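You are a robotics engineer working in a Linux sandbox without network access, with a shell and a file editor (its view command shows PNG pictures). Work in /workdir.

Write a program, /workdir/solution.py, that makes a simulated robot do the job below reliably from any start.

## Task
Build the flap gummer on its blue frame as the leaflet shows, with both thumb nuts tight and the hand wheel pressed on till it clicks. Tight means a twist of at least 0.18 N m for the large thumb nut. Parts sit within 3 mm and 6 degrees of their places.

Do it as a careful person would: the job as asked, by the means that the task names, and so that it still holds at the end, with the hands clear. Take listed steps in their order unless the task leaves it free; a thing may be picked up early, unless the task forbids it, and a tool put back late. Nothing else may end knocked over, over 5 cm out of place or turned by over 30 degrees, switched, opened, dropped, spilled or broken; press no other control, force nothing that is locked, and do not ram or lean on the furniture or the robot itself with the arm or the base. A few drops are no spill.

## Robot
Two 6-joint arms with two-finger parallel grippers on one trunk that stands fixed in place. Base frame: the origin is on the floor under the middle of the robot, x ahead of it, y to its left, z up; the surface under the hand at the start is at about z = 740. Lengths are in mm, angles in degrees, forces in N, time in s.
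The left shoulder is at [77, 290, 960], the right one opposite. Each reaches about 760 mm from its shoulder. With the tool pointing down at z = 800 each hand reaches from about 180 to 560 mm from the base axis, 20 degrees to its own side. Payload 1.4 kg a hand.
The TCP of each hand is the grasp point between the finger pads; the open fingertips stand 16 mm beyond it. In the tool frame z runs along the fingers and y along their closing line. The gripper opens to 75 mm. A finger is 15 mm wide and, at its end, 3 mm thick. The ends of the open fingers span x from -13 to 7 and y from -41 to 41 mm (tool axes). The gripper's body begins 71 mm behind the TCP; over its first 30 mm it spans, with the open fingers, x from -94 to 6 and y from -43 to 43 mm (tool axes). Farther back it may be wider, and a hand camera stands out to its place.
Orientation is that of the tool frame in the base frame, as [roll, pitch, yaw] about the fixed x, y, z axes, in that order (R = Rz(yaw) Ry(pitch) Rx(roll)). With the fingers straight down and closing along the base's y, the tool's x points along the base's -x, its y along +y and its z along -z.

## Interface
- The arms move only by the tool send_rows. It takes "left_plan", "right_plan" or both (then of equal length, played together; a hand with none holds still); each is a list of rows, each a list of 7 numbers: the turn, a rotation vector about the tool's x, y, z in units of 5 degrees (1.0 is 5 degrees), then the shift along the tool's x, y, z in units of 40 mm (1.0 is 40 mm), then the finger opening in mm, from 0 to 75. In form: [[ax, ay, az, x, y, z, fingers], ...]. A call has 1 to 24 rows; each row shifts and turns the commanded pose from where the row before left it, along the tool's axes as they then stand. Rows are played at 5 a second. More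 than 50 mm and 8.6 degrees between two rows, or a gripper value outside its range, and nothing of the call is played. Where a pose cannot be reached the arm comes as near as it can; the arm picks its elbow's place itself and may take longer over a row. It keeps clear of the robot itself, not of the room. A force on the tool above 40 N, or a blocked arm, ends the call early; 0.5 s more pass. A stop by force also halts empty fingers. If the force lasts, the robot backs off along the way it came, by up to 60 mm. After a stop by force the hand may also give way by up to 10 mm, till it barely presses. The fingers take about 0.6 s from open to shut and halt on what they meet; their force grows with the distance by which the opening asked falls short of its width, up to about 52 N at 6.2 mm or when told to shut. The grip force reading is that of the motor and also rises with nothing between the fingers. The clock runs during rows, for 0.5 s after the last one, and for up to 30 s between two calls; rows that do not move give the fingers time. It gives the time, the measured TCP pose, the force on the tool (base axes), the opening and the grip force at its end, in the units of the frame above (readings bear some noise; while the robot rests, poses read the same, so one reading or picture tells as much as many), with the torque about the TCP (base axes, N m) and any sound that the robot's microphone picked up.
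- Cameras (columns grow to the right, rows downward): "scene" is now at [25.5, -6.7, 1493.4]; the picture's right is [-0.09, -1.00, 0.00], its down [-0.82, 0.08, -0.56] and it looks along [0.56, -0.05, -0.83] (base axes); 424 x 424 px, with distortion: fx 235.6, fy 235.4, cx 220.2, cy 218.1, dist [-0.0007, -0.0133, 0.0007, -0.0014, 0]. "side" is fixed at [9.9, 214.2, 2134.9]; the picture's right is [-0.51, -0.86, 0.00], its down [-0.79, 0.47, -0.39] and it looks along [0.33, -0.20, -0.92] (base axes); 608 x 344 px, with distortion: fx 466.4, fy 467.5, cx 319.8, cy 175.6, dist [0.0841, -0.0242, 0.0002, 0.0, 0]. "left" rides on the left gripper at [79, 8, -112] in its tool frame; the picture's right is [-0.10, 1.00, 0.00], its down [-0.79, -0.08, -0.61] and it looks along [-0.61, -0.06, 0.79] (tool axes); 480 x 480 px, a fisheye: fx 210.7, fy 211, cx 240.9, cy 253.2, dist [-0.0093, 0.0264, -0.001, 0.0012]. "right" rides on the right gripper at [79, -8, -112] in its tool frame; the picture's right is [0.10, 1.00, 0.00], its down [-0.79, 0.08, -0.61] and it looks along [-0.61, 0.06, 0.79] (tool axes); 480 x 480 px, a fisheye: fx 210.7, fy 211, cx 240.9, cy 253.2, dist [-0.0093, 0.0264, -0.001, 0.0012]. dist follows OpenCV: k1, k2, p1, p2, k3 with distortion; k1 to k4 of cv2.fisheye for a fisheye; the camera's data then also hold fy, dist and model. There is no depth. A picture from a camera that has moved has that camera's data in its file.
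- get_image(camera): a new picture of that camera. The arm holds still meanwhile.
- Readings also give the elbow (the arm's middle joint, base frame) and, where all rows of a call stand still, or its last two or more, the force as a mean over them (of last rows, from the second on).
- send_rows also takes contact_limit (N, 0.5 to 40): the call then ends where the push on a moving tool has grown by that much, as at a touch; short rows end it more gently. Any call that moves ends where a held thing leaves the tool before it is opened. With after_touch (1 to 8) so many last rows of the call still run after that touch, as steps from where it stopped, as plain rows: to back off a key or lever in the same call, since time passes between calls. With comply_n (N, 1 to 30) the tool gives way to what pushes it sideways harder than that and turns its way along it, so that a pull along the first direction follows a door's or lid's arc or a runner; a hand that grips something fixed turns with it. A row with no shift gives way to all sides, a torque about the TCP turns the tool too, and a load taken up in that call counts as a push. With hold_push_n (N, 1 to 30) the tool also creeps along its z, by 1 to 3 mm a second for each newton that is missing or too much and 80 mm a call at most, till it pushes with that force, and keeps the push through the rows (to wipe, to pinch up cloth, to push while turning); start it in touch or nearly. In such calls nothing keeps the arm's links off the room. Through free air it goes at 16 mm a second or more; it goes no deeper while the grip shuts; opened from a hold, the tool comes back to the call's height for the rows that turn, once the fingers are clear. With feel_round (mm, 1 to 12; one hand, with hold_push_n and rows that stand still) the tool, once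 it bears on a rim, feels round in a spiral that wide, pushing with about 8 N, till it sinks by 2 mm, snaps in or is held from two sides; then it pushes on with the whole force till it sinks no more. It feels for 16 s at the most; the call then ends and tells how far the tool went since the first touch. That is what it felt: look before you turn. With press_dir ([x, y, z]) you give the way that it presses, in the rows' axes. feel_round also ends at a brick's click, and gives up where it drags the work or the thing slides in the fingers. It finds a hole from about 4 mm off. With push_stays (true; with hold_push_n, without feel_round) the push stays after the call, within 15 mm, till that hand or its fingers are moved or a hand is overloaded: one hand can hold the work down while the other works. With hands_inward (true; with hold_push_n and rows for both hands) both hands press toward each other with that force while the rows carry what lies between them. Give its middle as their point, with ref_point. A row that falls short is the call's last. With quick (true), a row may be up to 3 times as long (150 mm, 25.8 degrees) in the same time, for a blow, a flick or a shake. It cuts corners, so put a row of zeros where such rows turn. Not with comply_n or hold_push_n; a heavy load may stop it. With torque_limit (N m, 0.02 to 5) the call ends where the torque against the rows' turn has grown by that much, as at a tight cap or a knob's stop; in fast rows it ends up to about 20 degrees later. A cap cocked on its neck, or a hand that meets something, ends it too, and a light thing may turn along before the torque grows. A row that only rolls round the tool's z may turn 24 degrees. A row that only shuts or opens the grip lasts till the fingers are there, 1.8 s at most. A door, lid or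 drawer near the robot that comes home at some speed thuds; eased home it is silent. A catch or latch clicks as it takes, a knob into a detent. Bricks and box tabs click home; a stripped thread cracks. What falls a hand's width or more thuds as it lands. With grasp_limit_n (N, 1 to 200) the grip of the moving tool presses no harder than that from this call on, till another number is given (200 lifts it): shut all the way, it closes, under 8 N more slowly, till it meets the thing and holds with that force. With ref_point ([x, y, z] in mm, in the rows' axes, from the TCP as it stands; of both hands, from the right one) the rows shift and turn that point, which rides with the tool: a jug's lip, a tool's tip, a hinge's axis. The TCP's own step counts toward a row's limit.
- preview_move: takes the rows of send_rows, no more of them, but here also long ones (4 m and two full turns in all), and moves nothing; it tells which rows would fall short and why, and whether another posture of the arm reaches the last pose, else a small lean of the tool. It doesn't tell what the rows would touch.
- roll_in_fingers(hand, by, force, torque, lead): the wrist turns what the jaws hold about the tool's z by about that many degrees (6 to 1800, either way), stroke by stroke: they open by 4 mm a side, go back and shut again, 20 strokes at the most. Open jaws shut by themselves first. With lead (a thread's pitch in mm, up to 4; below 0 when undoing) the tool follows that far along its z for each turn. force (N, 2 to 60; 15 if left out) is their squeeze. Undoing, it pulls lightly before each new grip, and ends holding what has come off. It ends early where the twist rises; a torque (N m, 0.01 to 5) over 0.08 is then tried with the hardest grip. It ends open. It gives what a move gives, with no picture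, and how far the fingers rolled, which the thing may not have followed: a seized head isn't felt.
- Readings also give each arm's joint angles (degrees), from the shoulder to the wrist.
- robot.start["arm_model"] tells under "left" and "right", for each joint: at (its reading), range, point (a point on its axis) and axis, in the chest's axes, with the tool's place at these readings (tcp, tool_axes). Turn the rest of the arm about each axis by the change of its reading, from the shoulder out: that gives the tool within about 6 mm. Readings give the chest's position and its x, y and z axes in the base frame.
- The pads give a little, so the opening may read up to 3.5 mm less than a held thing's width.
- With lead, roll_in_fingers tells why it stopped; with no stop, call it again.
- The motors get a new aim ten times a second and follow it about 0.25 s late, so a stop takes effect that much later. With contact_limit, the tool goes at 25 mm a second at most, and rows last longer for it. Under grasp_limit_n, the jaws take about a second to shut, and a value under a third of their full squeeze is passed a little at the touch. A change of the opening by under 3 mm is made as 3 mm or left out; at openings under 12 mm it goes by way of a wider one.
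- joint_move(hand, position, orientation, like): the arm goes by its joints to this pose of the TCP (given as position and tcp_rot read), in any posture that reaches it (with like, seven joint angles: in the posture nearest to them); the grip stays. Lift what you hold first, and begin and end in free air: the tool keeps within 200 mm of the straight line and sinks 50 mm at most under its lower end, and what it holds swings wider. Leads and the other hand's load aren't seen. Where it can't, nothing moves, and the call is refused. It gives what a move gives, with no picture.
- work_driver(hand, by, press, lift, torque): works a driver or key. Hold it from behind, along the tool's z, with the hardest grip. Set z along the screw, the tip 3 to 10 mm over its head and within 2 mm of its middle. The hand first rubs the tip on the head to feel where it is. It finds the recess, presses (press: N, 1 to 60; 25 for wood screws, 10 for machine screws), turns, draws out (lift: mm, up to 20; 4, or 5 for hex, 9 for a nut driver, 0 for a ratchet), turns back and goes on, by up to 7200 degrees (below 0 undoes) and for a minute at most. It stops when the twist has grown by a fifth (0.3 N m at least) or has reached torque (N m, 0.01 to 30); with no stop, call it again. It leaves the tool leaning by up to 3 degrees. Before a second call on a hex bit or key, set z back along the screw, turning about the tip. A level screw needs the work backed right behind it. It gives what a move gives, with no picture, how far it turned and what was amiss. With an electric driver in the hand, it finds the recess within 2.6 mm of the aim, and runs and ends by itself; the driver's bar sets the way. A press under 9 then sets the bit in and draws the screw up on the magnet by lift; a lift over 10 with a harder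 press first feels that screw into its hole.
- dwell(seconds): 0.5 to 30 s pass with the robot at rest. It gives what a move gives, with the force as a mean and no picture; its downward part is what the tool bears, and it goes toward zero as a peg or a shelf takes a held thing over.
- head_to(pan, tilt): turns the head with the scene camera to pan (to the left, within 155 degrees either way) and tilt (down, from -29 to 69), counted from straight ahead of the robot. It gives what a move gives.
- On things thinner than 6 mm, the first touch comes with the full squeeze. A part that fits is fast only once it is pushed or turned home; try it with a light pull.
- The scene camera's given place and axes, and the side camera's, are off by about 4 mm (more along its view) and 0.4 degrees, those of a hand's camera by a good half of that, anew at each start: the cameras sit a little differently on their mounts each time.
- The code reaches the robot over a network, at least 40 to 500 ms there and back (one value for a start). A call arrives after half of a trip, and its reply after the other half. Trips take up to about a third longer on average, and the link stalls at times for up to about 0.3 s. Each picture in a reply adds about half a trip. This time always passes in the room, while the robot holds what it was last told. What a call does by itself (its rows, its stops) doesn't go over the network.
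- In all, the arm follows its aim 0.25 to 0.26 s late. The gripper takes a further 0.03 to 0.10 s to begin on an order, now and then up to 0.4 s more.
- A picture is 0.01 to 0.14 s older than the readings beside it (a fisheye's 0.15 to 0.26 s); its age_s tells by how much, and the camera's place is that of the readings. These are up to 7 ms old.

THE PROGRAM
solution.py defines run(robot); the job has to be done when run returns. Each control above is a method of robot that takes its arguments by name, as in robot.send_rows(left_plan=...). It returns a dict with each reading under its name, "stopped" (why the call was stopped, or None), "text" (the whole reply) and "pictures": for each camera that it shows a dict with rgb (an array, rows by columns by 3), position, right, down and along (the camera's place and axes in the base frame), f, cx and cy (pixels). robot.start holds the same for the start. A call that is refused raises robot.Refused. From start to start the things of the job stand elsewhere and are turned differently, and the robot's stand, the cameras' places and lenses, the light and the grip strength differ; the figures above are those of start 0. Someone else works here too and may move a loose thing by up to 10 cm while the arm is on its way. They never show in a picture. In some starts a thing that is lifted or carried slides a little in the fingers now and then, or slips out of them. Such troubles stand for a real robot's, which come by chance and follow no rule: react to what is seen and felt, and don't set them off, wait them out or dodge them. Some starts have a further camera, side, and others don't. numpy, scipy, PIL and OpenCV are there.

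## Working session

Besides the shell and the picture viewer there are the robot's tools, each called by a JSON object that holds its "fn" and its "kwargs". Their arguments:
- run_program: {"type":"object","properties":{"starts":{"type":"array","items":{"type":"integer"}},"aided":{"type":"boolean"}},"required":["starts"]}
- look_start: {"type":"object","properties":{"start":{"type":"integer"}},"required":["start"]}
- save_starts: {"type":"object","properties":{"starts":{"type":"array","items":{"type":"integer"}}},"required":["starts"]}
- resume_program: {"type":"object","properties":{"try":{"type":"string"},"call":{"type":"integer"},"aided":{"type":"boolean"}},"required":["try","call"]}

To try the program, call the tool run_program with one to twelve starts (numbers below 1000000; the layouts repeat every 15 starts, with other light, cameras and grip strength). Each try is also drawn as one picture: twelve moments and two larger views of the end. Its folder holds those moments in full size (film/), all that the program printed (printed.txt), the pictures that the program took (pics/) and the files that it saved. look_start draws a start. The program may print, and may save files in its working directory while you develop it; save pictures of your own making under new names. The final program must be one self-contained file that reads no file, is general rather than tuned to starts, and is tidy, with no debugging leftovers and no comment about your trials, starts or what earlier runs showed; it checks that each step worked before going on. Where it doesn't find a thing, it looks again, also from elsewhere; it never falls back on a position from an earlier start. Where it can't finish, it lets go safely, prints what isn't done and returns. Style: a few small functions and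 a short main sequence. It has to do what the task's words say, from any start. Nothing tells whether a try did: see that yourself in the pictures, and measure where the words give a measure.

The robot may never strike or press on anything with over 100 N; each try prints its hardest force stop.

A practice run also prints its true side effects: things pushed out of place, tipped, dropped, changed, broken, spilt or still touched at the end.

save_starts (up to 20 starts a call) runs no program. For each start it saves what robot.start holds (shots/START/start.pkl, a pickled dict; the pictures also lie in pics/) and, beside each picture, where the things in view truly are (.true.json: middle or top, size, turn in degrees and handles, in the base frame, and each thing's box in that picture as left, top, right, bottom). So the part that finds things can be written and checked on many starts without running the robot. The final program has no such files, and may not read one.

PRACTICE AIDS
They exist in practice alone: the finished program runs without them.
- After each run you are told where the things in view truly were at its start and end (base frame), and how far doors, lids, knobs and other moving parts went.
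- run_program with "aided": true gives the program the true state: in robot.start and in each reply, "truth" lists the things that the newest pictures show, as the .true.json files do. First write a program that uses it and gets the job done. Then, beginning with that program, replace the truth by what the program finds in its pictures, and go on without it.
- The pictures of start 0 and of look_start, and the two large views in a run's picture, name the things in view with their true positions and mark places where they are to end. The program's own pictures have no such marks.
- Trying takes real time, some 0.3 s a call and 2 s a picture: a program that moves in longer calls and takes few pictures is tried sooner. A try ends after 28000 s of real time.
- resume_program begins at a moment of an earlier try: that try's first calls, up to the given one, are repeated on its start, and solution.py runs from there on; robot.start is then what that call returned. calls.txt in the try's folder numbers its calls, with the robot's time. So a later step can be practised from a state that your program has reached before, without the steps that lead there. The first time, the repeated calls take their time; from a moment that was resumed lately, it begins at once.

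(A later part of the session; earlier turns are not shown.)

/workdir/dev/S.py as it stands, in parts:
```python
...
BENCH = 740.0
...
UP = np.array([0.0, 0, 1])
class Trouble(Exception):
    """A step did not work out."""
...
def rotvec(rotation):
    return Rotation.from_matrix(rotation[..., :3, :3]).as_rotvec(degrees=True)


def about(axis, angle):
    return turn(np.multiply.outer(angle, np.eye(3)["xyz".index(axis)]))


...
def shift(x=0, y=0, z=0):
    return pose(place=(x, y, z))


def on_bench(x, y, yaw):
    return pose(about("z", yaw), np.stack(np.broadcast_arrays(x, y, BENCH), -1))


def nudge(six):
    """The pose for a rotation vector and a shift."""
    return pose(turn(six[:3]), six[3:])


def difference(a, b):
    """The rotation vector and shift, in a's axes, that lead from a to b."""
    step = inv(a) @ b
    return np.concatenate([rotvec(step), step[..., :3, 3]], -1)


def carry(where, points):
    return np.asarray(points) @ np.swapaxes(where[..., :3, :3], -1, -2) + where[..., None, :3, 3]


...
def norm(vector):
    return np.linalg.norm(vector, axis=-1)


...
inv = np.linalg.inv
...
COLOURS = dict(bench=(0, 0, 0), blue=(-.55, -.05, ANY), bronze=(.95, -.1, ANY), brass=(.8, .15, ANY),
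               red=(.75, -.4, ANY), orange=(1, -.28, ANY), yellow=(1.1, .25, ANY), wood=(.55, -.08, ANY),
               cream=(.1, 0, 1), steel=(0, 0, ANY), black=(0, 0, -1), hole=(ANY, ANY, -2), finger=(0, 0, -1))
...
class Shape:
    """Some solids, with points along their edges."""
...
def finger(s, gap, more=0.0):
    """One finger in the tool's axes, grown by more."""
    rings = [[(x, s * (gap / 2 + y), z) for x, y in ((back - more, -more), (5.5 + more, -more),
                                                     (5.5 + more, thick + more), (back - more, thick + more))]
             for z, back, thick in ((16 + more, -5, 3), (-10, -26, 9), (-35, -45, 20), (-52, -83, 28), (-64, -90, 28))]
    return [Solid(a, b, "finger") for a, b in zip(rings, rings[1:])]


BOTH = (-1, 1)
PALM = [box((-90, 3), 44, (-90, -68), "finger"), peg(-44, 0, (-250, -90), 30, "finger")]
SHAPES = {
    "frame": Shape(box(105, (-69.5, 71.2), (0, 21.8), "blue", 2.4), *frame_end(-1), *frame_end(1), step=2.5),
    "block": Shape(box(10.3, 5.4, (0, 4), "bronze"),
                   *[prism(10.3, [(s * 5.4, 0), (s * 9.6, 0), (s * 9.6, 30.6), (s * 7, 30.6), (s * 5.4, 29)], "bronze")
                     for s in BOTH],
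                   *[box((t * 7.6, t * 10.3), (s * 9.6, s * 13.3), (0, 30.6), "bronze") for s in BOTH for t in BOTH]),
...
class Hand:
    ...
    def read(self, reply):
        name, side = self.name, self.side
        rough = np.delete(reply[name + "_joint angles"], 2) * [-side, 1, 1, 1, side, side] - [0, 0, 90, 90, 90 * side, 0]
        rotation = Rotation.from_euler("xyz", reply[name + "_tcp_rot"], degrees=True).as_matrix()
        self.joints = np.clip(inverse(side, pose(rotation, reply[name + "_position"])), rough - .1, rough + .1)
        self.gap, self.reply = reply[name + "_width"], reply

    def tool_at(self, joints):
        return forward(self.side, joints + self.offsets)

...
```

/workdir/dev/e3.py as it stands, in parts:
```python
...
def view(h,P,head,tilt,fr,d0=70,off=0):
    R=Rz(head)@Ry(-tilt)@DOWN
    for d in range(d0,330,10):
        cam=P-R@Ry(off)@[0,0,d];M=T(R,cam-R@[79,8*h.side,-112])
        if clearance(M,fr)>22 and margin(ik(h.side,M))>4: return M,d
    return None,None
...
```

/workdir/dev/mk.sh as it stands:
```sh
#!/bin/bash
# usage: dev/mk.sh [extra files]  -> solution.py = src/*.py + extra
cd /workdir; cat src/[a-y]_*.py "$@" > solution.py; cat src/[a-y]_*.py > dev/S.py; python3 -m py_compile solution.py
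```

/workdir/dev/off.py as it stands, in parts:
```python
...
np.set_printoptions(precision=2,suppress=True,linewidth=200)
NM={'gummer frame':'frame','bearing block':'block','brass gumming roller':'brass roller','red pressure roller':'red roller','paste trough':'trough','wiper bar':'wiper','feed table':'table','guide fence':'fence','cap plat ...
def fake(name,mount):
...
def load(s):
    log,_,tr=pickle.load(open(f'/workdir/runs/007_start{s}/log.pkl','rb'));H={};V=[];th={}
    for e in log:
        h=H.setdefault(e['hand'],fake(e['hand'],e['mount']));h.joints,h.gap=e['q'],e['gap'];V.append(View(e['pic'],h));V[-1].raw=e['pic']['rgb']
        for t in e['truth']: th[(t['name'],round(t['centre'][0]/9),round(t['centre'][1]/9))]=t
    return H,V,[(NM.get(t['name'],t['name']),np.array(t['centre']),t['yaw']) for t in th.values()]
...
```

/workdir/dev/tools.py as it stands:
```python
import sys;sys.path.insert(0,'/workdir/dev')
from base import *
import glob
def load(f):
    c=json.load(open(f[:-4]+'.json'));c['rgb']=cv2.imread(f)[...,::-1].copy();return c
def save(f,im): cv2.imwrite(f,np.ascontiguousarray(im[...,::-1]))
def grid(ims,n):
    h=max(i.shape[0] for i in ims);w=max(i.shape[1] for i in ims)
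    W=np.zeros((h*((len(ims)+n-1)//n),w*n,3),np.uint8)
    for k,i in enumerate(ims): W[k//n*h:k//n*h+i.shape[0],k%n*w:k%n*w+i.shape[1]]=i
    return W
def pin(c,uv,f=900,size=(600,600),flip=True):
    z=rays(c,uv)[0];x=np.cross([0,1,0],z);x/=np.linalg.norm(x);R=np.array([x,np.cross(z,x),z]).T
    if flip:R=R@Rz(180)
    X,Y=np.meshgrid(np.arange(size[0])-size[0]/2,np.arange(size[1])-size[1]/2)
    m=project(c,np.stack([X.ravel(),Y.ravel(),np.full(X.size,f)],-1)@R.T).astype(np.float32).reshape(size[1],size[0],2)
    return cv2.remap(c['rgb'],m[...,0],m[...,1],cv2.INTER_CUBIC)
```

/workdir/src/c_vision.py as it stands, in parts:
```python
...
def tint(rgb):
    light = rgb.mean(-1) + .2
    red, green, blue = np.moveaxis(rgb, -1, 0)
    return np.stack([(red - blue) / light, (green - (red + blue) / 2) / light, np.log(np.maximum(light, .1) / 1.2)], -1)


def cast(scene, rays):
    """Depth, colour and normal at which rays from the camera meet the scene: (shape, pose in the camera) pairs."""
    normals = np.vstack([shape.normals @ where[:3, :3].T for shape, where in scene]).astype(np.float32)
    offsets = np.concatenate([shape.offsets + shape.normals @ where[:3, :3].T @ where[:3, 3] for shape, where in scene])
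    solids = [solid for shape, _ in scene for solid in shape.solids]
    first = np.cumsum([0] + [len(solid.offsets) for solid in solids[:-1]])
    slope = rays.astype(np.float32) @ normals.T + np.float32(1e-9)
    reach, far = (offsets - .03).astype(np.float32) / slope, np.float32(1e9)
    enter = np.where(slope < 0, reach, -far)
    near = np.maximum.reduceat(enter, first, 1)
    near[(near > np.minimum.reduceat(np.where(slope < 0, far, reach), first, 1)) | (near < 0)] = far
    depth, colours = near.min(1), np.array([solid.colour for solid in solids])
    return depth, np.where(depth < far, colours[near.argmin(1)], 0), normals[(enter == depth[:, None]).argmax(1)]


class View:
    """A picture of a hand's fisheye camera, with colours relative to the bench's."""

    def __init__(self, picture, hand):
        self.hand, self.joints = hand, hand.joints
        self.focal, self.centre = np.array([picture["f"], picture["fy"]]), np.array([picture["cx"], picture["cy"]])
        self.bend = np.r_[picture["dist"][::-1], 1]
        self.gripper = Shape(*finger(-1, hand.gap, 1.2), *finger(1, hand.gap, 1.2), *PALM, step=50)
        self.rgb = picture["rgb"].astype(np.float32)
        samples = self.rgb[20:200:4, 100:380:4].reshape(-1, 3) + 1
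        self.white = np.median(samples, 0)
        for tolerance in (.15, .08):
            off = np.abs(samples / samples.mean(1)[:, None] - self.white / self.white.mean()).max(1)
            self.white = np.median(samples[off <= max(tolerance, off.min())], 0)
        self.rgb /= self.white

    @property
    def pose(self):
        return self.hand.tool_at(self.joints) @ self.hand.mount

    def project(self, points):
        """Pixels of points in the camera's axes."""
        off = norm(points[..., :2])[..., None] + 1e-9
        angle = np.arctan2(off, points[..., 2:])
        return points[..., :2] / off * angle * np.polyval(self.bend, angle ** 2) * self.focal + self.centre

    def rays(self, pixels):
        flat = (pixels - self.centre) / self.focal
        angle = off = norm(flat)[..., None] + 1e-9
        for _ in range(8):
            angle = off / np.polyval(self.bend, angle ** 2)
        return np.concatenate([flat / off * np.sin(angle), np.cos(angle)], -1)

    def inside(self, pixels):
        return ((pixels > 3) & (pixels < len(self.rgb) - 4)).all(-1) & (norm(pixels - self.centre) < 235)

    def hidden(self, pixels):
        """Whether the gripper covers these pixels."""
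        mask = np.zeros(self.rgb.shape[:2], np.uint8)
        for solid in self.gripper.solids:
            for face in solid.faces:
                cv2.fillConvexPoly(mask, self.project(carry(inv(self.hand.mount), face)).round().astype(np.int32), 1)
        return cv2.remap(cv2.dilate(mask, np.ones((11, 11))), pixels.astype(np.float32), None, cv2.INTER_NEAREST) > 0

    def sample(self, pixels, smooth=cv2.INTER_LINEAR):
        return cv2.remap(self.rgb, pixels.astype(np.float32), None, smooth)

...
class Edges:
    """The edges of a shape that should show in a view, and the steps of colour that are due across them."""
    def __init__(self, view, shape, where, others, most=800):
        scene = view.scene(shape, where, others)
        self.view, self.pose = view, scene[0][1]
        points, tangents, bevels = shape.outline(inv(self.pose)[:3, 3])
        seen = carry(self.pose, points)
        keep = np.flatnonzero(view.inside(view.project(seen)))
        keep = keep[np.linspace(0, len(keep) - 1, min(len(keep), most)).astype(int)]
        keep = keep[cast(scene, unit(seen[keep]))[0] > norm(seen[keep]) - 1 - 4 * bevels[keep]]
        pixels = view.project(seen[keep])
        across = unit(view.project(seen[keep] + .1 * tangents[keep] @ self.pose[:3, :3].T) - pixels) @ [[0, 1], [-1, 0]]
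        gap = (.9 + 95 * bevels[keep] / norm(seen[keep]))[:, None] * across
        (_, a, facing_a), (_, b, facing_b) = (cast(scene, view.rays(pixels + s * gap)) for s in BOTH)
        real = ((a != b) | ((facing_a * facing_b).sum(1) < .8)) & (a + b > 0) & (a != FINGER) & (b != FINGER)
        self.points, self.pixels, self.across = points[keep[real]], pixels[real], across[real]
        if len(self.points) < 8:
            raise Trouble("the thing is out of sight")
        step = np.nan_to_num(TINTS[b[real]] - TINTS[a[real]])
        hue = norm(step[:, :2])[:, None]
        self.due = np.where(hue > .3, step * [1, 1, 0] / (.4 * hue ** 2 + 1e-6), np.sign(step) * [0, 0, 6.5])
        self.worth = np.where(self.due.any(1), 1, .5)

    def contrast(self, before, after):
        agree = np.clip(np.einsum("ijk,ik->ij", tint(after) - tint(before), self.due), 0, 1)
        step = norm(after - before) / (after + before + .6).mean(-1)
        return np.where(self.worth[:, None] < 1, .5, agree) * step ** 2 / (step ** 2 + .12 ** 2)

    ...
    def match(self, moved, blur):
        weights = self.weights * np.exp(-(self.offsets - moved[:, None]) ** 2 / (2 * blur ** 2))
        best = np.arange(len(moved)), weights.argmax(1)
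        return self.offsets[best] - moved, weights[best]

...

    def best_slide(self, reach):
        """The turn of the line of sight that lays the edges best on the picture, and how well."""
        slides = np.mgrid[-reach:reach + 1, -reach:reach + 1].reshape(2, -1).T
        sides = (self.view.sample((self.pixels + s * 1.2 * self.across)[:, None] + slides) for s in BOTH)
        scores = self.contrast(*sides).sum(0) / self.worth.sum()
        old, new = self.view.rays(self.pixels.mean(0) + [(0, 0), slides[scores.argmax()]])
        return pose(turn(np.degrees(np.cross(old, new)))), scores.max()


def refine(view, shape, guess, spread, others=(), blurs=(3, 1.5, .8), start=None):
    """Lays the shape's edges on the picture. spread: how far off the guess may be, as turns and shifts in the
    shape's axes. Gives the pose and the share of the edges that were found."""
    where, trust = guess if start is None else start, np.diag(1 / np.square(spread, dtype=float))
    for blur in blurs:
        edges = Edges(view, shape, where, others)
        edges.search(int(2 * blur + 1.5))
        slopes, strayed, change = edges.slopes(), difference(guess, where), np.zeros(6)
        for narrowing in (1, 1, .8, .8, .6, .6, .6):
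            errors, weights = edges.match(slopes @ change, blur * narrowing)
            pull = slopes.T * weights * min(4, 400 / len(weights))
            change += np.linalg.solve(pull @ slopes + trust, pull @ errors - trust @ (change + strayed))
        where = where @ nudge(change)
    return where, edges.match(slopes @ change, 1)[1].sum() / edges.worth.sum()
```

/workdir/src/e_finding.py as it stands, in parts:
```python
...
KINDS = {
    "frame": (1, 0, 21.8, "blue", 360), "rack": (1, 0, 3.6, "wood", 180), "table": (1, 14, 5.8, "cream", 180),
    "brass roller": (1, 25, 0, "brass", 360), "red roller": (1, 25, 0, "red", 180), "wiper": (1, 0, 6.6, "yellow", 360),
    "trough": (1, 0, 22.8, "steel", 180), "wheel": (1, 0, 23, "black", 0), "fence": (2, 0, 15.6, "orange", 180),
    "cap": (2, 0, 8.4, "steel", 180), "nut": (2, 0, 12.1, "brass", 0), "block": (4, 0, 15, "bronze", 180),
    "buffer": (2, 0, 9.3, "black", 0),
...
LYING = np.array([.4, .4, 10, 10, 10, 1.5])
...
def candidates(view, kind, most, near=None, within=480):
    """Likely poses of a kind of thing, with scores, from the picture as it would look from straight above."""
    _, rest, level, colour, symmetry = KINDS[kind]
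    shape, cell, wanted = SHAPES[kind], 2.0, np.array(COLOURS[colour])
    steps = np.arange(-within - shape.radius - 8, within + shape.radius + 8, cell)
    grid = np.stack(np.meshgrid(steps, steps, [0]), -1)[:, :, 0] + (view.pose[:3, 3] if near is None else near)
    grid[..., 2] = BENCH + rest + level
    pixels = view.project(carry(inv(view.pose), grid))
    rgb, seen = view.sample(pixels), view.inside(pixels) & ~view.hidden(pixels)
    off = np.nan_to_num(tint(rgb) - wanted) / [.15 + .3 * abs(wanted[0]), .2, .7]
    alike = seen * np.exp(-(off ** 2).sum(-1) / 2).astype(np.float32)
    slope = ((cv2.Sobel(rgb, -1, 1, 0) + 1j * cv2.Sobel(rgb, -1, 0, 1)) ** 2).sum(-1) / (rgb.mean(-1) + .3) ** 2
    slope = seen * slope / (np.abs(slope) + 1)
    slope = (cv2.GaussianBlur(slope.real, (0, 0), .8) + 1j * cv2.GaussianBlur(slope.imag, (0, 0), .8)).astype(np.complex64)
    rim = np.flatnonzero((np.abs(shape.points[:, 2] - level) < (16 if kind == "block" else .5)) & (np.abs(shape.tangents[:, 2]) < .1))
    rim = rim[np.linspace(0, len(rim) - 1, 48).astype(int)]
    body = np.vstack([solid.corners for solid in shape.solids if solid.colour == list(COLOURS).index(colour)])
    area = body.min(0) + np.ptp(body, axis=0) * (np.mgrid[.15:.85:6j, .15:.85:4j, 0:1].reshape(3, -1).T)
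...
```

View /workdir/v/a.png

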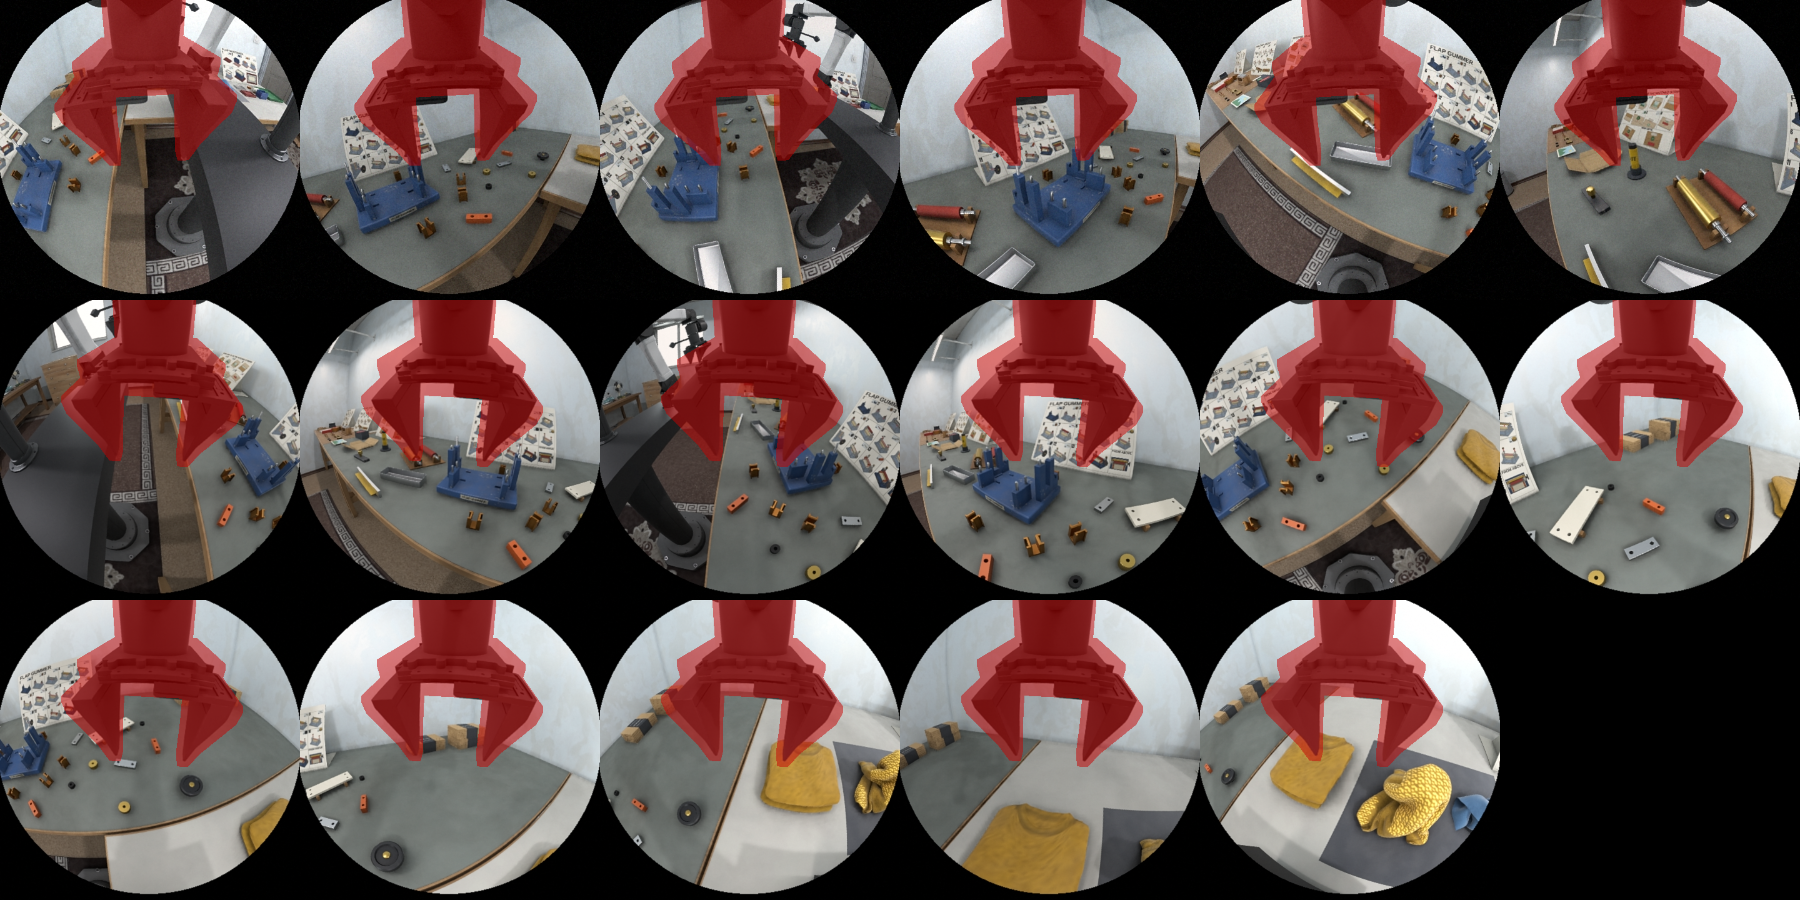

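```bash
cd /workdir; cat > /tmp/a.py <<'E'
from off import *
for s in(15,16,19,22,24,27):
    H,V,th=load(s);P=np.array([t[1] for t in th]);rng=np.random.default_rng(0)
    Q=P[rng.integers(len(P),size=2000)]+np.c_[rng.uniform(-20,70,2000),rng.uniform(-60,60,2000),np.zeros(2000)];Q[:,2]=740
    for n in H:
        o=[];ch=[];gc=[]
        for v in V:
            if v.hand.name!=n: continue
            px=v.project(carry(inv(v.pose),Q))[None];ok=(v.inside(px)&~v.hidden(px))[0]&(norm(Q-v.pose[:3,3])<450)
            g=np.median(v.raw[400:450,215:265].reshape(-1,3),0)
            if ok.sum()>150: b=np.median(v.sample(px)[0][ok]*v.white,0);o.append(f'{b.mean():.0f}/{g.mean():.0f}');ch.append(b/b.mean());gc.append(g/g.mean())
        if ch: print(s,n,' '.join(o),np.mean(ch,0).round(3),np.std(ch,0).max().round(3),np.mean(gc,0))
E
./py /tmp/a.py
```

```text
15 left 109/64 85/26 95/51 87/35 110/51 84/26 105/39 [1.03 1.   0.97] 0.098 [0.98 1.   1.02]
15 right 96/39 97/28 91/35 101/36 104/65 117/49 100/44 111/50 [1.   1.02 0.98] 0.009 [0.99 1.   1.01]
16 left 94/44 73/21 86/39 65/26 89/52 70/29 101/37 [1.   1.02 0.98] 0.138 [0.92 1.03 1.05]
16 right 101/51 94/30 96/46 94/42 99/58 112/31 116/48 118/46 109/56 [1.02 1.03 0.95] 0.021 [1.03 1.02 0.95]
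19 left 129/55 98/33 110/47 100/37 112/56 140/44 [1.08 1.01 0.92] 0.031 [1.   0.98 1.02]
19 right 146/59 94/29 109/49 104/44 142/79 107/36 132/54 111/44 132/68 123/68 [1.06 1.   0.94] 0.014 [1.04 0.99 0.97]
22 left 85/47 93/40 97/54 86/37 118/61 113/47 [1.07 1.01 0.92] 0.033 [1.03 1.   0.97]
22 right 79/27 95/48 74/36 103/65 111/40 103/48 97/47 97/53 [0.98 1.   1.02] 0.04 [1. 1. 1.]
24 left 113/60 84/31 106/44 78/27 102/63 92/44 98/66 85/47 84/45 79/38 85/46 [1.1  1.02 0.88] 0.103 [1.05 1.01 0.94]
24 right 99/40 105/48 94/41 82/46 [1.05 1.04 0.9 ] 0.002 [1.05 1.01 0.93]
27 left 111/45 84/18 105/38 84/30 102/52 79/24 104/31 [1.05 1.01 0.94] 0.078 [1. 1. 1.]
27 right 121/45 114/30 120/43 108/37 116/51 125/37 109/35 [0.99 1.02 0.99] 0.012 [0.98 1.01 1.  ]
```

```bash
cd /workdir; python3 - <<'E'
p='/workdir/src/c_vision.py';s=open(p).read()
a=s.index("        self.rgb = picture");b=s.index("    @property\n    def pose")
s=s[:a]+'''        grey = picture["rgb"][400:450, 215:265].mean((0, 1)) + 1
        self.white = 100 * grey / grey.mean() * [1.025, 1.01, .965]
        self.rgb = (picture["rgb"] / self.white).astype(np.float32)

'''+s[b:]
s=s.replace("with colours relative to the bench's.","balanced on the grey gripper so that the bench is about 1, 1, 1.")
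a=s.index("    def best_slide");b=s.index("def refine")
s=s[:a]+'''    def best_slide(self, reach):
        """The pixel of the edges' middle before and after the slide that lays them best on the picture, and a score."""
        stride = 1 + reach // 12
        slides = np.mgrid[-reach:reach + 1:stride, -reach:reach + 1:stride].reshape(2, -1).T
        sides = (self.view.sample((self.pixels + s * (.5 + .7 * stride) * self.across)[:, None] + slides) for s in BOTH)
        scores = self.contrast(*sides).sum(0) / (self.worth.sum() + 3)
        return self.pixels.mean(0) + [(0, 0), slides[scores.argmax()]], scores.max()


def slide(view, shape, guess, reach, others=()):
    """Moves the shape level by up to about reach, to where its edges agree best with the picture."""
    edges = Edges(view, shape, guess, others, 250)
    middle = carry(guess, edges.points.mean(0))[0] - view.pose[:3, 3]
    pixels, score = edges.best_slide(int(reach * view.focal[0] / norm(middle)) + 1)
    old, new = (ray * middle[2] / min(ray[2], -.1) for ray in view.rays(pixels) @ view.pose[:3, :3].T)
    return shift(*(new - old)[:2]) @ guess, score


'''+s[b:]
s=s.replace("        if len(self.points) < 8:\n            raise Trouble(\"the thing is out of sight\")\n","")
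s=s.replace("        pixels = view.project(seen[keep])\n","        if len(keep) < 8:\n            raise Trouble(\"the thing is out of sight\")\n        pixels = view.project(seen[keep])\n")
s=s.replace("        self.points, self.pixels, self.across = points","        if real.sum() < 8:\n            raise Trouble(\"the thing is hidden\")\n        self.points, self.pixels, self.across = points")
s=s.replace("normals[(enter == depth[:, None]).argmax(1)]","normals[(enter == depth[:, None]).argmax(1)]")
open(p,'w').write(s)
p='/workdir/src/e_finding.py';s=open(p).read()
s=s.replace("    off = np.nan_to_num(tint(rgb) - wanted)","    around = cv2.medianBlur((rgb.mean(-1) * 100).clip(0, 255).astype(np.uint8), 81) / 100\n    off = np.nan_to_num(tint(rgb / around.clip(.6, 1.5)[..., None]) - wanted)")
s+='''
def examine(view, kind, guess, reach=8, others=(), spread=LYING):
    """The best pose of a thing near a guess whose turn is uncertain, and how well it fits."""
    shape, symmetry = SHAPES[kind], KINDS[kind][4]
    yaws = np.arange(0, symmetry or 1, 15 if kind in ("frame", "block") else 180)
    try:
        slid = sorted((slide(view, shape, guess @ pose(rotation), reach, others) for rotation in about("z", yaws)),
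                      key=lambda item: -item[1])
        blurs = (4, 3, 1.5, .8) if shape.radius > 60 else (2, 1.2, .8)
        return max((refine(view, shape, where, spread, others, blurs) for where, _ in slid[:3]), key=lambda item: item[1])
    except Trouble:
        return guess, 0

'''
open(p,'w').write(s)
E
dev/mk.sh; cat > /tmp/a.py <<'E'
from off import *
for s in (15,24,17):
  H,V,th=load(s);print([t for t in th if t[0]=='frame'])
  for v in V[:22]:
    t=time.time();c=candidates(v,'frame',1)
    if c and c[0][1]>.15:
        p,q=examine(v,'frame',c[0][0],30,spread=np.array([3,3,10,20,20,15]));print(v.hand.name,c[0][0][:2,3].round(),round(c[0][1],2),p[:3,3].round(),rotvec(p).round(),round(q,2),round(time.time()-t,1))
E
./py /tmp/a.py
```

```text
[('frame', array([578.,  39., 809.]), -84.0)]
left [570.  22.] 0.38 [573.  48. 735.] [ -1.  -1. -82.] 0.57 0.6
left [576.  68.] 0.39 [575.  36. 736.] [ -2.  -2. -82.] 0.6 0.7
left [578.  64.] 0.39 [579.  45. 738.] [ -1.  -0. -81.] 0.58 0.7
left [576.  71.] 0.39 [583.  35. 742.] [ -1.  -1. -82.] 0.56 0.8
left [586.  53.] 0.39 [591.  48. 737.] [  0.  -1. -81.] 0.56 0.7
left [578.  72.] 0.4 [601.  48. 738.] [  1.  -1. -81.] 0.6 0.6
right [576.  48.] 0.4 [585.  56. 751.] [  1.  -1. -82.] 0.56 0.6
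right [605.  80.] 0.42 [590.  37. 750.] [  0.  -3. -83.] 0.57 0.7
right [616.  -5.] 0.34 [582.  -1. 755.] [ -1.   3. -17.] 0.25 0.6
right [582.  22.] 0.42 [586.  33. 737.] [ -1.  -2. -83.] 0.57 0.8
right [559.  22.] 0.39 [566.  38. 730.] [ -2.  -1. -82.] 0.57 0.6
right [530.  -0.] 0.37 [561.  38. 722.] [ -2.  -1. -82.] 0.58 0.5
right [-255. -707.] 0.22 [-288. -726.  745.] [-1.  1. 25.] 0.17 0.5
[('frame', array([423., 399., 809.]), -45.0)]
left [390. 362.] 0.25 [428. 398. 742.] [  1.  -0. -47.] 0.48 0.7
left [429. 416.] 0.36 [421. 406. 744.] [  1.   1. -47.] 0.58 0.8
left [424. 407.] 0.43 [422. 401. 741.] [  1.   0. -47.] 0.51 0.7
left [463. 475.] 0.21 [498. 487. 750.] [-4. -1. 53.] 0.15 0.6
left [389. 447.] 0.31 [405. 430. 741.] [ 0. -0. 34.] 0.17 0.6
left [382. 444.] 0.27 [405. 423. 761.] [ -6.   1. 163.] 0.32 0.6
right [424. 415.] 0.34 [440. 413. 761.] [  3.  -2. -45.] 0.53 0.5
right [470. 233.] 0.17 [450. 322. 749.] [  2.  -4. 123.] 0.27 0.4
right [478. 264.] 0.23 [471. 359. 742.] [  5.  -2. 151.] 0.3 0.4
right [ 316. -669.] 0.28 [ 315. -674.  732.] [ -13.    2. -159.] 0.25 0.4
right [ 310. -701.] 0.35 [ 287. -743.  749.] [2. 1. 1.] 0.25 0.5
right [ 337. -690.] 0.28 [ 353. -662.  735.] [-1.  2. 36.] 0.21 0.5
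right [ 348. -707.] 0.25 [ 341. -696.  732.] [   3.   -1. -107.] 0.1 0.5
right [ 296. -699.] 0.26 [ 328. -704.  767.] [ 1.  4. 40.] 0.16 0.5
right [ 269. -722.] 0.32 [ 294. -696.  740.] [   4.    4. -111.] 0.12 0.6
right [ 288. -637.] 0.16 [ 296. -613.  735.] [ 4.  3. 47.] 0.2 0.4
[('frame', array([ 538., -224.,  809.]), 160.0)]
left [ 499. -255.] 0.39 [ 539. -237.  746.] [ -1.   1. 159.] 0.55 0.7
left [ 496. -228.] 0.33 [ 532. -241.  752.] [ -2.   2. 159.] 0.58 0.4
left [ 521. -210.] 0.38 [ 538. -232.  748.] [ -2.   1. 159.] 0.6 0.5
left [553. 829.] 0.15 [591. 845. 738.] [ -0.  -1. -78.] 0.21 0.4
right [478. -80.] 0.16 [510. -90. 725.] [ -4.   1. -90.] 0.15 0.5
right [ 626. -219.] 0.34 [ 553. -198.  752.] [  2.  -8. 154.] 0.4 0.5
right [ 542. -186.] 0.32 [ 551. -209.  754.] [ -6.  -3. 159.] 0.46 0.6
right [ 618. -222.] 0.37 [ 581. -230.  743.] [  3.   0. 161.] 0.2 0.8
right [ 518. -199.] 0.27 [ 556. -226.  756.] [ -7.  -0. 159.] 0.54 0.6
right [ 669. -271.] 0.32 [ 651. -265.  747.] [ -2.  -8. 159.] 0.2 0.7
right [ 538. -219.] 0.36 [ 557. -237.  751.] [ -7.   2. 159.] 0.51 0.5
right [ 685. -291.] 0.23 [ 672. -264.  743.] [-1. -1. 51.] 0.25 0.4
```

```bash
cd /workdir; cat > /tmp/fr.py <<'E'
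from off import *
out={}
for s in (15,16,17,19,20,22,24,26,27,29):
  H,V,th=load(s);S=[]
  for i,v in enumerate(V[:22]):
    c=candidates(v,'frame',1)
    if c and c[0][1]>.15:
        p,q=examine(v,'frame',c[0][0],30,spread=np.array([5,5,10,20,20,20]))
        if q>.43: S.append((i,inv(v.pose)@p))
  out[s]=S
pickle.dump(out,open('/tmp/fr.pkl','wb'))
E
./py /tmp/fr.py; cat > /tmp/a.py <<'E'
from off import *
out=pickle.load(open('/tmp/fr.pkl','rb'))
def fing(gap):
    S=[*finger(-1,gap)[:2],*finger(1,gap)[:2]]
    for o in S:o.colour=list(COLOURS).index('black')
    return Shape(*S,step=1.5)
for s,S in out.items():
    H,V,th=load(s);hs=list(H.values());m0=[h.mount for h in hs];F=V[S[0][0]].pose@S[0][1];F0=on_bench(F[0,3],F[1,3],rotvec(F)[2])
    fi=[]
    for h in hs:
        o=[]
        for v in V:
            if v.hand is h:
                v.gripper=Shape(*PALM,step=50);G=h.tool_at(v.joints);p,q=refine(v,fing(75),G,[.2,.2,.2,3,3,3],blurs=(4,3,2,1,.8));o.append([*difference(G,p)[3:],q])
        o=np.array(o);o=o[np.argsort(-o[:,3])[:6]];fi.append((np.median(o,0),o.std(0)[:3].max()))
    def res(x):
        for h,m,y in zip(hs,m0,x[3:].reshape(2,12)): h.offsets,h.mount=y[:6],nudge(y[6:])@m
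        F=F0@pose(about('z',x[2]),[x[0],x[1],0])
        return np.r_[np.concatenate([difference(F,V[i].pose@p)/[.3,.3,.3,1.2,1.2,1.2] for i,p in S]),x[3:]/np.tile([.7,1.5,1.5,1.5,1.5,1.5,.2,.2,.2,2,2,2],2)]
    r=least_squares(res,np.zeros(27),loss='soft_l1');res(r.x);F=F0@pose(about('z',r.x[2]),[*r.x[:2],0]);t=[t for t in th if t[0]=='frame'][0]
    print(s,'frame err',F[:2,3]-t[1][:2],round(rotvec(F)[2]-t[2],1),'rms',np.sqrt((r.fun[:6*len(S)]**2).mean()).round(2))
    for k,h in enumerate(hs): print('  ',sum(V[i].hand is h for i,_ in S),h.offsets.round(1),r.x[12+12*k:15+12*k].round(1),'finger',(-fi[k][0]).round(1),round(fi[k][1],1))
E
./py /tmp/a.py
```

```text
15 frame err [-1.45  6.6 ] 0.2 rms 0.88
   6 [ 0.3 -0.2 -0.2  1.1  0.3 -2.6] [ 1.2  1.2 -2.9] finger [-0.7  0.9 -3.2 -0.5] 0.5
   5 [ 0.   0.3  0.1 -0.4  1.6 -2.3] [ 3.4  0.8 -2.2] finger [ 1.6  1.3  1.7 -0.5] 0.1
16 frame err [ 0.45 -0.82] -0.2 rms 1.24
   5 [-0.   0.2 -0.2  0.6  0.3 -0.8] [ 4.1  3.9 -3. ] finger [ 1.   2.5 -1.3 -0.4] 0.6
   6 [ 0.4 -0.3  0.6 -0.5 -1.2  0.1] [2.5 0.9 0.2] finger [ 1.   0.2  3.1 -0.5] 0.1
17 frame err [-16.76  -5.91] -1.0 rms 0.49
   3 [-1.4 -0.3  0.6  0.8  1.3  1.3] [ 5.5  0.9 -5.7] finger [ 0.6 -0.1 -1.5 -0.4] 0.4
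   3 [-1.2  0.3  0.8  3.6  0.8  0.7] [ 2.3  0.5 -0.9] finger [ 2.  -1.1  1.5 -0.5] 0.2
19 frame err [-16.    -8.22] -1.7 rms 0.93
   3 [-2.4 -0.5  1.  -0.3  2.5 -2. ] [ 1.4  2.  -3.3] finger [ 0.3  3.9  2.3 -0.5] 0.2
   5 [-0.2 -0.9  1.6  2.2 -1.4 -1.6] [ 1.3  0.2 -0.2] finger [ 1.  -0.1  1.4 -0.5] 0.2
20 frame err [ 0.14 -7.19] -0.3 rms 0.97
   6 [-1.2  0.2 -0.2 -1.1  0.  -1.2] [-0.6  2.  -1.4] finger [-2.3  0.2  2.3 -0.5] 0.1
   5 [-0.4  0.   0.1  0.8 -1.3 -0.6] [ 0.7 -0.1 -1.3] finger [-1.5 -1.3  2.1 -0.5] 0.2
22 frame err [  1.05 -19.73] -2.6 rms 0.65
   1 [-1.4 -1.   0.1 -4.7 -0.4 -0.1] [ 0.1 -1.1  0.5] finger [-2.9  2.4  0.7 -0.5] 0.2
   2 [-1.2  1.6 -1.   1.2 -1.1  1.4] [-0.7 -0.9 -0. ] finger [-1.3  1.3  5.7 -0.5] 0.1
24 frame err [-3.83 -1.  ] 0.0 rms 0.62
   3 [ 0.2  0.3  0.1  0.1 -0.6  1.9] [ 0.1  1.6 -1.4] finger [-0.9  0.6  2.  -0.5] 0.2
   1 [-0.3 -0.4  1.1  2.2  1.2  0.2] [ 0.  -0.6 -0.4] finger [ 1.5  0.8 -1.  -0.5] 0.2
26 frame err [-10.76   3.48] -0.0 rms 0.82
   3 [-1.  -1.1  1.6  0.6  1.8  0.7] [ 3.6  0.2 -0.8] finger [-0.8 -1.6  2.2 -0.5] 0.3
   5 [-0.2  0.2  0.4  1.8  1.6 -0.2] [ 8.   1.1 -8.8] finger [ 6.4 -0.3 -5.  -0.5] 0.4
27 frame err [ 6.4 -3.4] 0.0 rms 1.67
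   6 [-0.4 -0.1 -0.5 -1.2  0.3  2.7] [-1.2  0.7  0.4] finger [-4.4 -0.2  2.4 -0.5] 0.2
   6 [ 0.3 -1.1  1.  -1.9 -1.1 -1. ] [ 5.  -0.  -2.8] finger [ 2.2  0.9 -1.9 -0.5] 0.2
29 frame err [-14.13  -4.01] -1.4 rms 0.79
   2 [-0.2 -0.6  1.5 -0.1 -0.8 -1.6] [ 2.6  2.2 -2.2] finger [ 0.3  3.5  3.6 -0.5] 0.3
   5 [-0.5 -0.   1.   2.8 -0.9 -2.3] [ 5.5 -1.5 -2.4] finger [ 4.1 -2.6 -0.4 -0.5] 0.4
```

```bash
cd /workdir; cat > src/e_finding.py <<'E'

# ---------------------------------------------------------------- finding things

# How many there are, the height of the shape's origin when it lies ready, the level in the shape at which it is
# sought and its colour there, and the turn after which it looks the same (0: round).
KINDS = {
    "frame": (1, 0, 21.8, "blue", 360), "rack": (1, 0, 3.6, "wood", 180), "table": (1, 14, 5.8, "cream", 180),
    "brass roller": (1, 25, 0, "brass", 360), "red roller": (1, 25, 0, "red", 180), "wiper": (1, 0, 6.6, "yellow", 360),
    "trough": (1, 0, 22.8, "steel", 180), "wheel": (1, 0, 23, "black", 0), "fence": (2, 0, 15.6, "orange", 180),
    "cap": (2, 0, 8.4, "steel", 180), "nut": (2, 0, 12.1, "brass", 0), "block": (4, 0, 15, "bronze", 180),
    "buffer": (2, 0, 9.3, "black", 0),
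}
LYING = np.array([.5, .5, 10, 10, 10, 2])
CELL = 2.0


class Thing:
    def __init__(self, kind, where):
        self.kind, self.shape, self.pose = kind, SHAPES[kind], where

    @property
    def place(self):
        return self.pose[:3, 3]


class TopView:
    """A view laid flat on the bench, as if seen from straight above."""

    def __init__(self, view, size=460):
        self.eye, self.size = view.pose[:3, 3], size
        ahead = view.pose[:3, :3] @ [0, -.35, .94]
        middle = self.eye[:2] + 200 * ahead[:2]
        steps = (np.arange(size) - size / 2) * CELL
        self.grid = np.stack(np.meshgrid(middle[0] + steps, middle[1] + steps, [BENCH]), -1)[:, :, 0].astype(np.float32)
        pixels = view.project(carry(inv(view.pose).astype(np.float32), self.grid))
        rgb, self.seen = view.sample(pixels), view.inside(pixels) & ~view.hidden(pixels)
        around = cv2.medianBlur((rgb.mean(-1) * 100).clip(0, 255).astype(np.uint8), 81).astype(np.float32) / 100
        self.tint = tint(rgb / around.clip(.6, 1.5)[..., None])
        slope = ((cv2.Sobel(rgb, -1, 1, 0) + 1j * cv2.Sobel(rgb, -1, 0, 1)) ** 2).sum(-1) / (rgb.mean(-1) + .3) ** 2
        slope *= self.seen / (np.abs(slope) + 1)
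        self.slope = cv2.GaussianBlur(slope.real, (0, 0), .8) + 1j * cv2.GaussianBlur(slope.imag, (0, 0), .8)
        self.busy = self.seen & (cv2.blur(np.abs(self.slope), (25, 25)) > .03) & (norm(self.grid - self.eye) < 560)

    def candidates(self, kind, most):
        """Likely poses of a kind of thing, with scores for its colour and outline."""
        _, rest, level, colour, symmetry = KINDS[kind]
        shape, wanted = SHAPES[kind], np.array(COLOURS[colour], np.float32)
        scale = (self.eye[2] - BENCH) / (self.eye[2] - BENCH - rest - level)
        off = ((self.tint - wanted) / np.float32([.15 + .3 * abs(wanted[0]), .2, .6]))[..., np.isfinite(wanted)]
        alike = self.seen * np.exp(-(off ** 2).sum(-1) / 2)
        level_points = np.abs(shape.points[:, 2] - level) < (16 if kind == "block" else .5)
        rim = np.flatnonzero(level_points & (np.abs(shape.tangents[:, 2]) < .1))
        rim = rim[np.linspace(0, len(rim) - 1, 40).astype(int)]
        body = np.vstack([solid.corners for solid in shape.solids if solid.colour == list(COLOURS).index(colour)])
        area = body.min(0) + np.ptp(body, axis=0) * np.mgrid[.2:.8:4j, .2:.8:3j, 0:1].reshape(3, -1).T
        possible = self.busy & (cv2.dilate(alike, np.ones((int(shape.radius / 6) + 1,) * 2)) > .5)
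        spots = np.flatnonzero(possible)[::1 + int(shape.radius / 35)].astype(np.int32)
        yaws = np.arange(0, symmetry or 1, 30 if kind in ("frame", "block") else 400 / shape.radius)
        scores = np.zeros((len(yaws), len(spots)))
        for score, rotation in zip(scores, about("z", yaws)):
            on_rim, on_area = (np.int32(np.round(points @ rotation.T * scale / CELL) @ [1, self.size, 0])[:, None] + spots
                               for points in (shape.points[rim], area))
            due = -np.conj(shape.tangents[rim] @ rotation.T @ [1, 1j, 0]).astype(np.complex64) ** 2
            outline = (due @ self.slope.take(on_rim, mode="clip")).real / len(rim)
            score += (outline + (colour != "steel") * .3) * alike.take(on_area, mode="clip").mean(0)
        places = self.eye + (self.grid.reshape(-1, 3)[spots] - self.eye) / scale - level * UP
        best, found = scores.max(0), []
        while len(found) < most and (best > .17).any():
            i = best.argmax()
            found.append((pose(about("z", yaws[scores[:, i].argmax()]), places[i]), best[i]))
            best = best * (norm(places - places[i]) > max(25, shape.radius / 2))
        return found


def examine(view, kind, guess, reach=8, others=(), spread=LYING):
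    """The best fit of a thing near a guess whose turn is uncertain."""
    shape, symmetry = SHAPES[kind], KINDS[kind][4]
    yaws = np.arange(0, symmetry or 1, 15 if kind in ("frame", "block") else 180)
    try:
        slid = sorted((slide(view, shape, guess @ pose(rotation), reach, others) for rotation in about("z", yaws)),
                      key=lambda item: -item[1])
        blurs = (4, 3, 1.5, .8) if shape.radius > 60 else (2, 1.2, .8)
        return max((refine(view, shape, where, spread, others, blurs) for where, _ in slid[:2]), key=lambda fit: fit.share)
    except Trouble:
        return Fit(view, guess, 0, None)

E
python3 - <<'E'
p='/workdir/src/c_vision.py';s=open(p).read()
s=s.replace('''def refine(view''','''class Fit:
    """A shape's pose as seen in a view, the share of its edges that were found, and how certain the pose is."""

    def __init__(self, view, where, share, certainty):
        self.view, self.in_camera, self.share, self.certainty = view, inv(view.pose) @ where, share, certainty

    @property
    def pose(self):
        return self.view.pose @ self.in_camera


def refine(view''')
s=s.replace("shape's axes. Gives the pose and the share of the edges that were found.","shape's axes.")
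s=s.replace("    return where, edges.match(slopes @ change, 1)[1].sum() / edges.worth.sum()","    return Fit(view, where, edges.match(slopes @ change, 1)[1].sum() / (edges.worth.sum() + 3), pull @ slopes)")
s=s.replace("self.focal, self.centre = np.array([picture[\"f\"], picture[\"fy\"]]), np.array([picture[\"cx\"], picture[\"cy\"]])","self.focal, self.centre = np.float32([(picture[\"f\"], picture[\"fy\"]), (picture[\"cx\"], picture[\"cy\"])])")
s=s.replace("self.bend = np.r_[picture[\"dist\"][::-1], 1]","self.bend = np.float32([*picture[\"dist\"][::-1], 1])")
open(p,'w').write(s)
E
dev/mk.sh; cat > /tmp/a.py <<'E'
from off import *
import collections
R=collections.defaultdict(list);T=collections.Counter()
for s in (15,17,24,27):
  H,V,th=load(s);F=[t[1] for t in th if t[0]=='frame'][0]
  for v in V[:22]:
    t=time.time();tv=TopView(v);T['top']+=time.time()-t
    for k in KINDS:
        if k=='frame': continue
        t=time.time();C=tv.candidates(k,KINDS[k][0]+1);T['c '+k]+=time.time()-t
        for p,sc in C:
            if norm(p[:3,3]-F)>700: continue
            t=time.time();f=examine(v,k,p,6,spread=np.array([2,2,10,10,10,6]));T['e '+k]+=time.time()-t
            d=[(norm((x[1]-f.pose[:3,3])[:2]),x[0]) for x in th];good=min([a for a,b in d if b==k],default=999)<45
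            R[k].append((good,sc,f.share,s,*f.pose[:2,3].round(),min(d)[1] if min(d)[0]<40 else '',norm(f.in_camera[:3,3])))
print({k:round(v/4,1) for k,v in T.items()})
pickle.dump(R,open('/tmp/R.pkl','wb'))
for k,r in R.items():
    g=np.array([x[1:3] for x in r if x[0]]).reshape(-1,2);b=sorted([x for x in r if not x[0]],key=lambda x:-x[1]*x[2])
    print(k,len(g),len(b),'good',np.percentile(g,[10,50,90],axis=0).T.ravel() if len(g) else '');print('    ',' '.join(f'{x[1]:.2f}/{x[2]:.2f}({x[3]}:{x[4]:.0f},{x[5]:.0f} {x[6]})' for x in b[:6]))
E
./py /tmp/a.py
```

```text
{'top': 1.0, 'c rack': 0.7, 'e rack': 0.9, 'c table': 0.3, 'e table': 0.7, 'c brass roller': 0.6, 'e brass roller': 1.4, 'c red roller': 0.1, 'c wiper': 0.3, 'c trough': 0.8, 'e trough': 0.9, 'c wheel': 0.1, 'e wheel': 0.4, 'c fence': 0.1, 'e fence': 0.5, 'c cap': 1.2, 'e cap': 0.5, 'c nut': 0.1, 'e nut': 0.4, 'c block': 0.1, 'e block': 4.6, 'c buffer': 0.1, 'e buffer': 0.4, 'e red roller': 0.3, 'e wiper': 0.8}
rack 0 100 good 
     0.43/0.52(17:550,42 red roller) 0.39/0.53(17:542,32 brass roller) 0.41/0.50(17:538,51 brass roller) 0.39/0.51(17:545,47 brass roller) 0.35/0.53(15:683,357 red roller) 0.36/0.51(27:599,299 brass roller)
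table 30 86 good [0.2  0.34 0.44 0.46 0.76 0.91]
     0.26/0.69(17:397,34 trough) 0.26/0.62(24:489,-62 ) 0.34/0.47(17:407,53 trough) 0.33/0.48(24:657,480 ) 0.27/0.55(17:406,43 trough) 0.26/0.57(24:153,541 trough)
brass roller 26 76 good [0.36 0.59 0.71 0.22 0.29 0.39]
     0.55/0.34(17:321,188 ) 0.46/0.39(15:381,309 wiper) 0.62/0.29(17:532,92 ) 0.48/0.37(27:366,320 ) 0.45/0.39(15:684,373 ) 0.59/0.29(17:553,117 )
trough 17 111 good [0.29 0.38 0.46 0.35 0.61 0.67]
     0.49/0.67(15:623,-335 ) 0.44/0.64(27:564,-216 ) 0.45/0.62(27:563,-249 ) 0.46/0.51(15:656,-321 table) 0.42/0.56(24:761,298 table) 0.43/0.54(24:644,465 )
wheel 0 127 good 
     0.57/0.79(27:376,-177 ) 0.51/0.87(27:377,-168 ) 0.52/0.83(15:409,-497 ) 0.53/0.81(27:377,-182 ) 0.51/0.83(15:392,-490 ) 0.46/0.85(15:405,-503 )
fence 85 99 good [0.24 0.47 0.63 0.35 0.76 0.84]
     0.55/0.70(17:431,-574 ) 0.52/0.56(24:331,744 ) 0.40/0.73(27:755,-170 ) 0.28/0.62(24:260,452 ) 0.34/0.51(24:307,725 red roller) 0.28/0.60(15:732,7 block)
cap 29 167 good [0.26 0.35 0.43 0.71 0.77 0.82]
     0.43/0.82(15:286,319 ) 0.43/0.82(15:271,475 ) 0.44/0.78(27:268,318 ) 0.44/0.79(27:268,296 ) 0.42/0.81(15:289,263 ) 0.43/0.79(15:288,287 )
nut 18 172 good [0.45 0.56 0.66 0.77 0.82 0.84]
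     0.75/0.84(17:468,-405 ) 0.70/0.85(15:391,-343 ) 0.69/0.85(17:480,-396 ) 0.70/0.83(17:486,-380 ) 0.71/0.76(17:490,-375 ) 0.61/0.84(15:520,-263 )
block 114 199 good [0.34 0.45 0.54 0.65 0.72 0.77]
     0.42/0.70(17:289,-476 ) 0.44/0.61(17:628,-371 ) 0.44/0.59(24:699,74 fence) 0.53/0.44(24:668,65 fence) 0.34/0.68(24:324,607 ) 0.37/0.63(27:503,-163 buffer)
buffer 56 138 good [0.59 0.64 0.67 0.74 0.87 0.89]
     0.58/0.58(17:436,433 ) 0.41/0.62(27:907,238 ) 0.45/0.57(27:577,-182 ) 0.44/0.57(17:778,-62 ) 0.49/0.51(27:375,-146 ) 0.49/0.50(24:496,744 )
red roller 39 18 good [0.26 0.39 0.5  0.25 0.53 0.7 ]
     0.48/0.50(17:624,112 ) 0.40/0.60(15:751,336 ) 0.40/0.46(17:660,126 ) 0.42/0.37(17:634,71 ) 0.32/0.38(17:606,13 ) 0.36/0.26(27:613,258 )
wiper 17 52 good [0.39 0.56 0.66 0.49 0.65 0.83]
     0.55/0.82(17:314,184 ) 0.48/0.62(24:65,924 ) 0.44/0.60(17:548,47 red roller) 0.55/0.45(17:614,339 ) 0.53/0.46(27:655,590 ) 0.50/0.47(27:617,674 )
```

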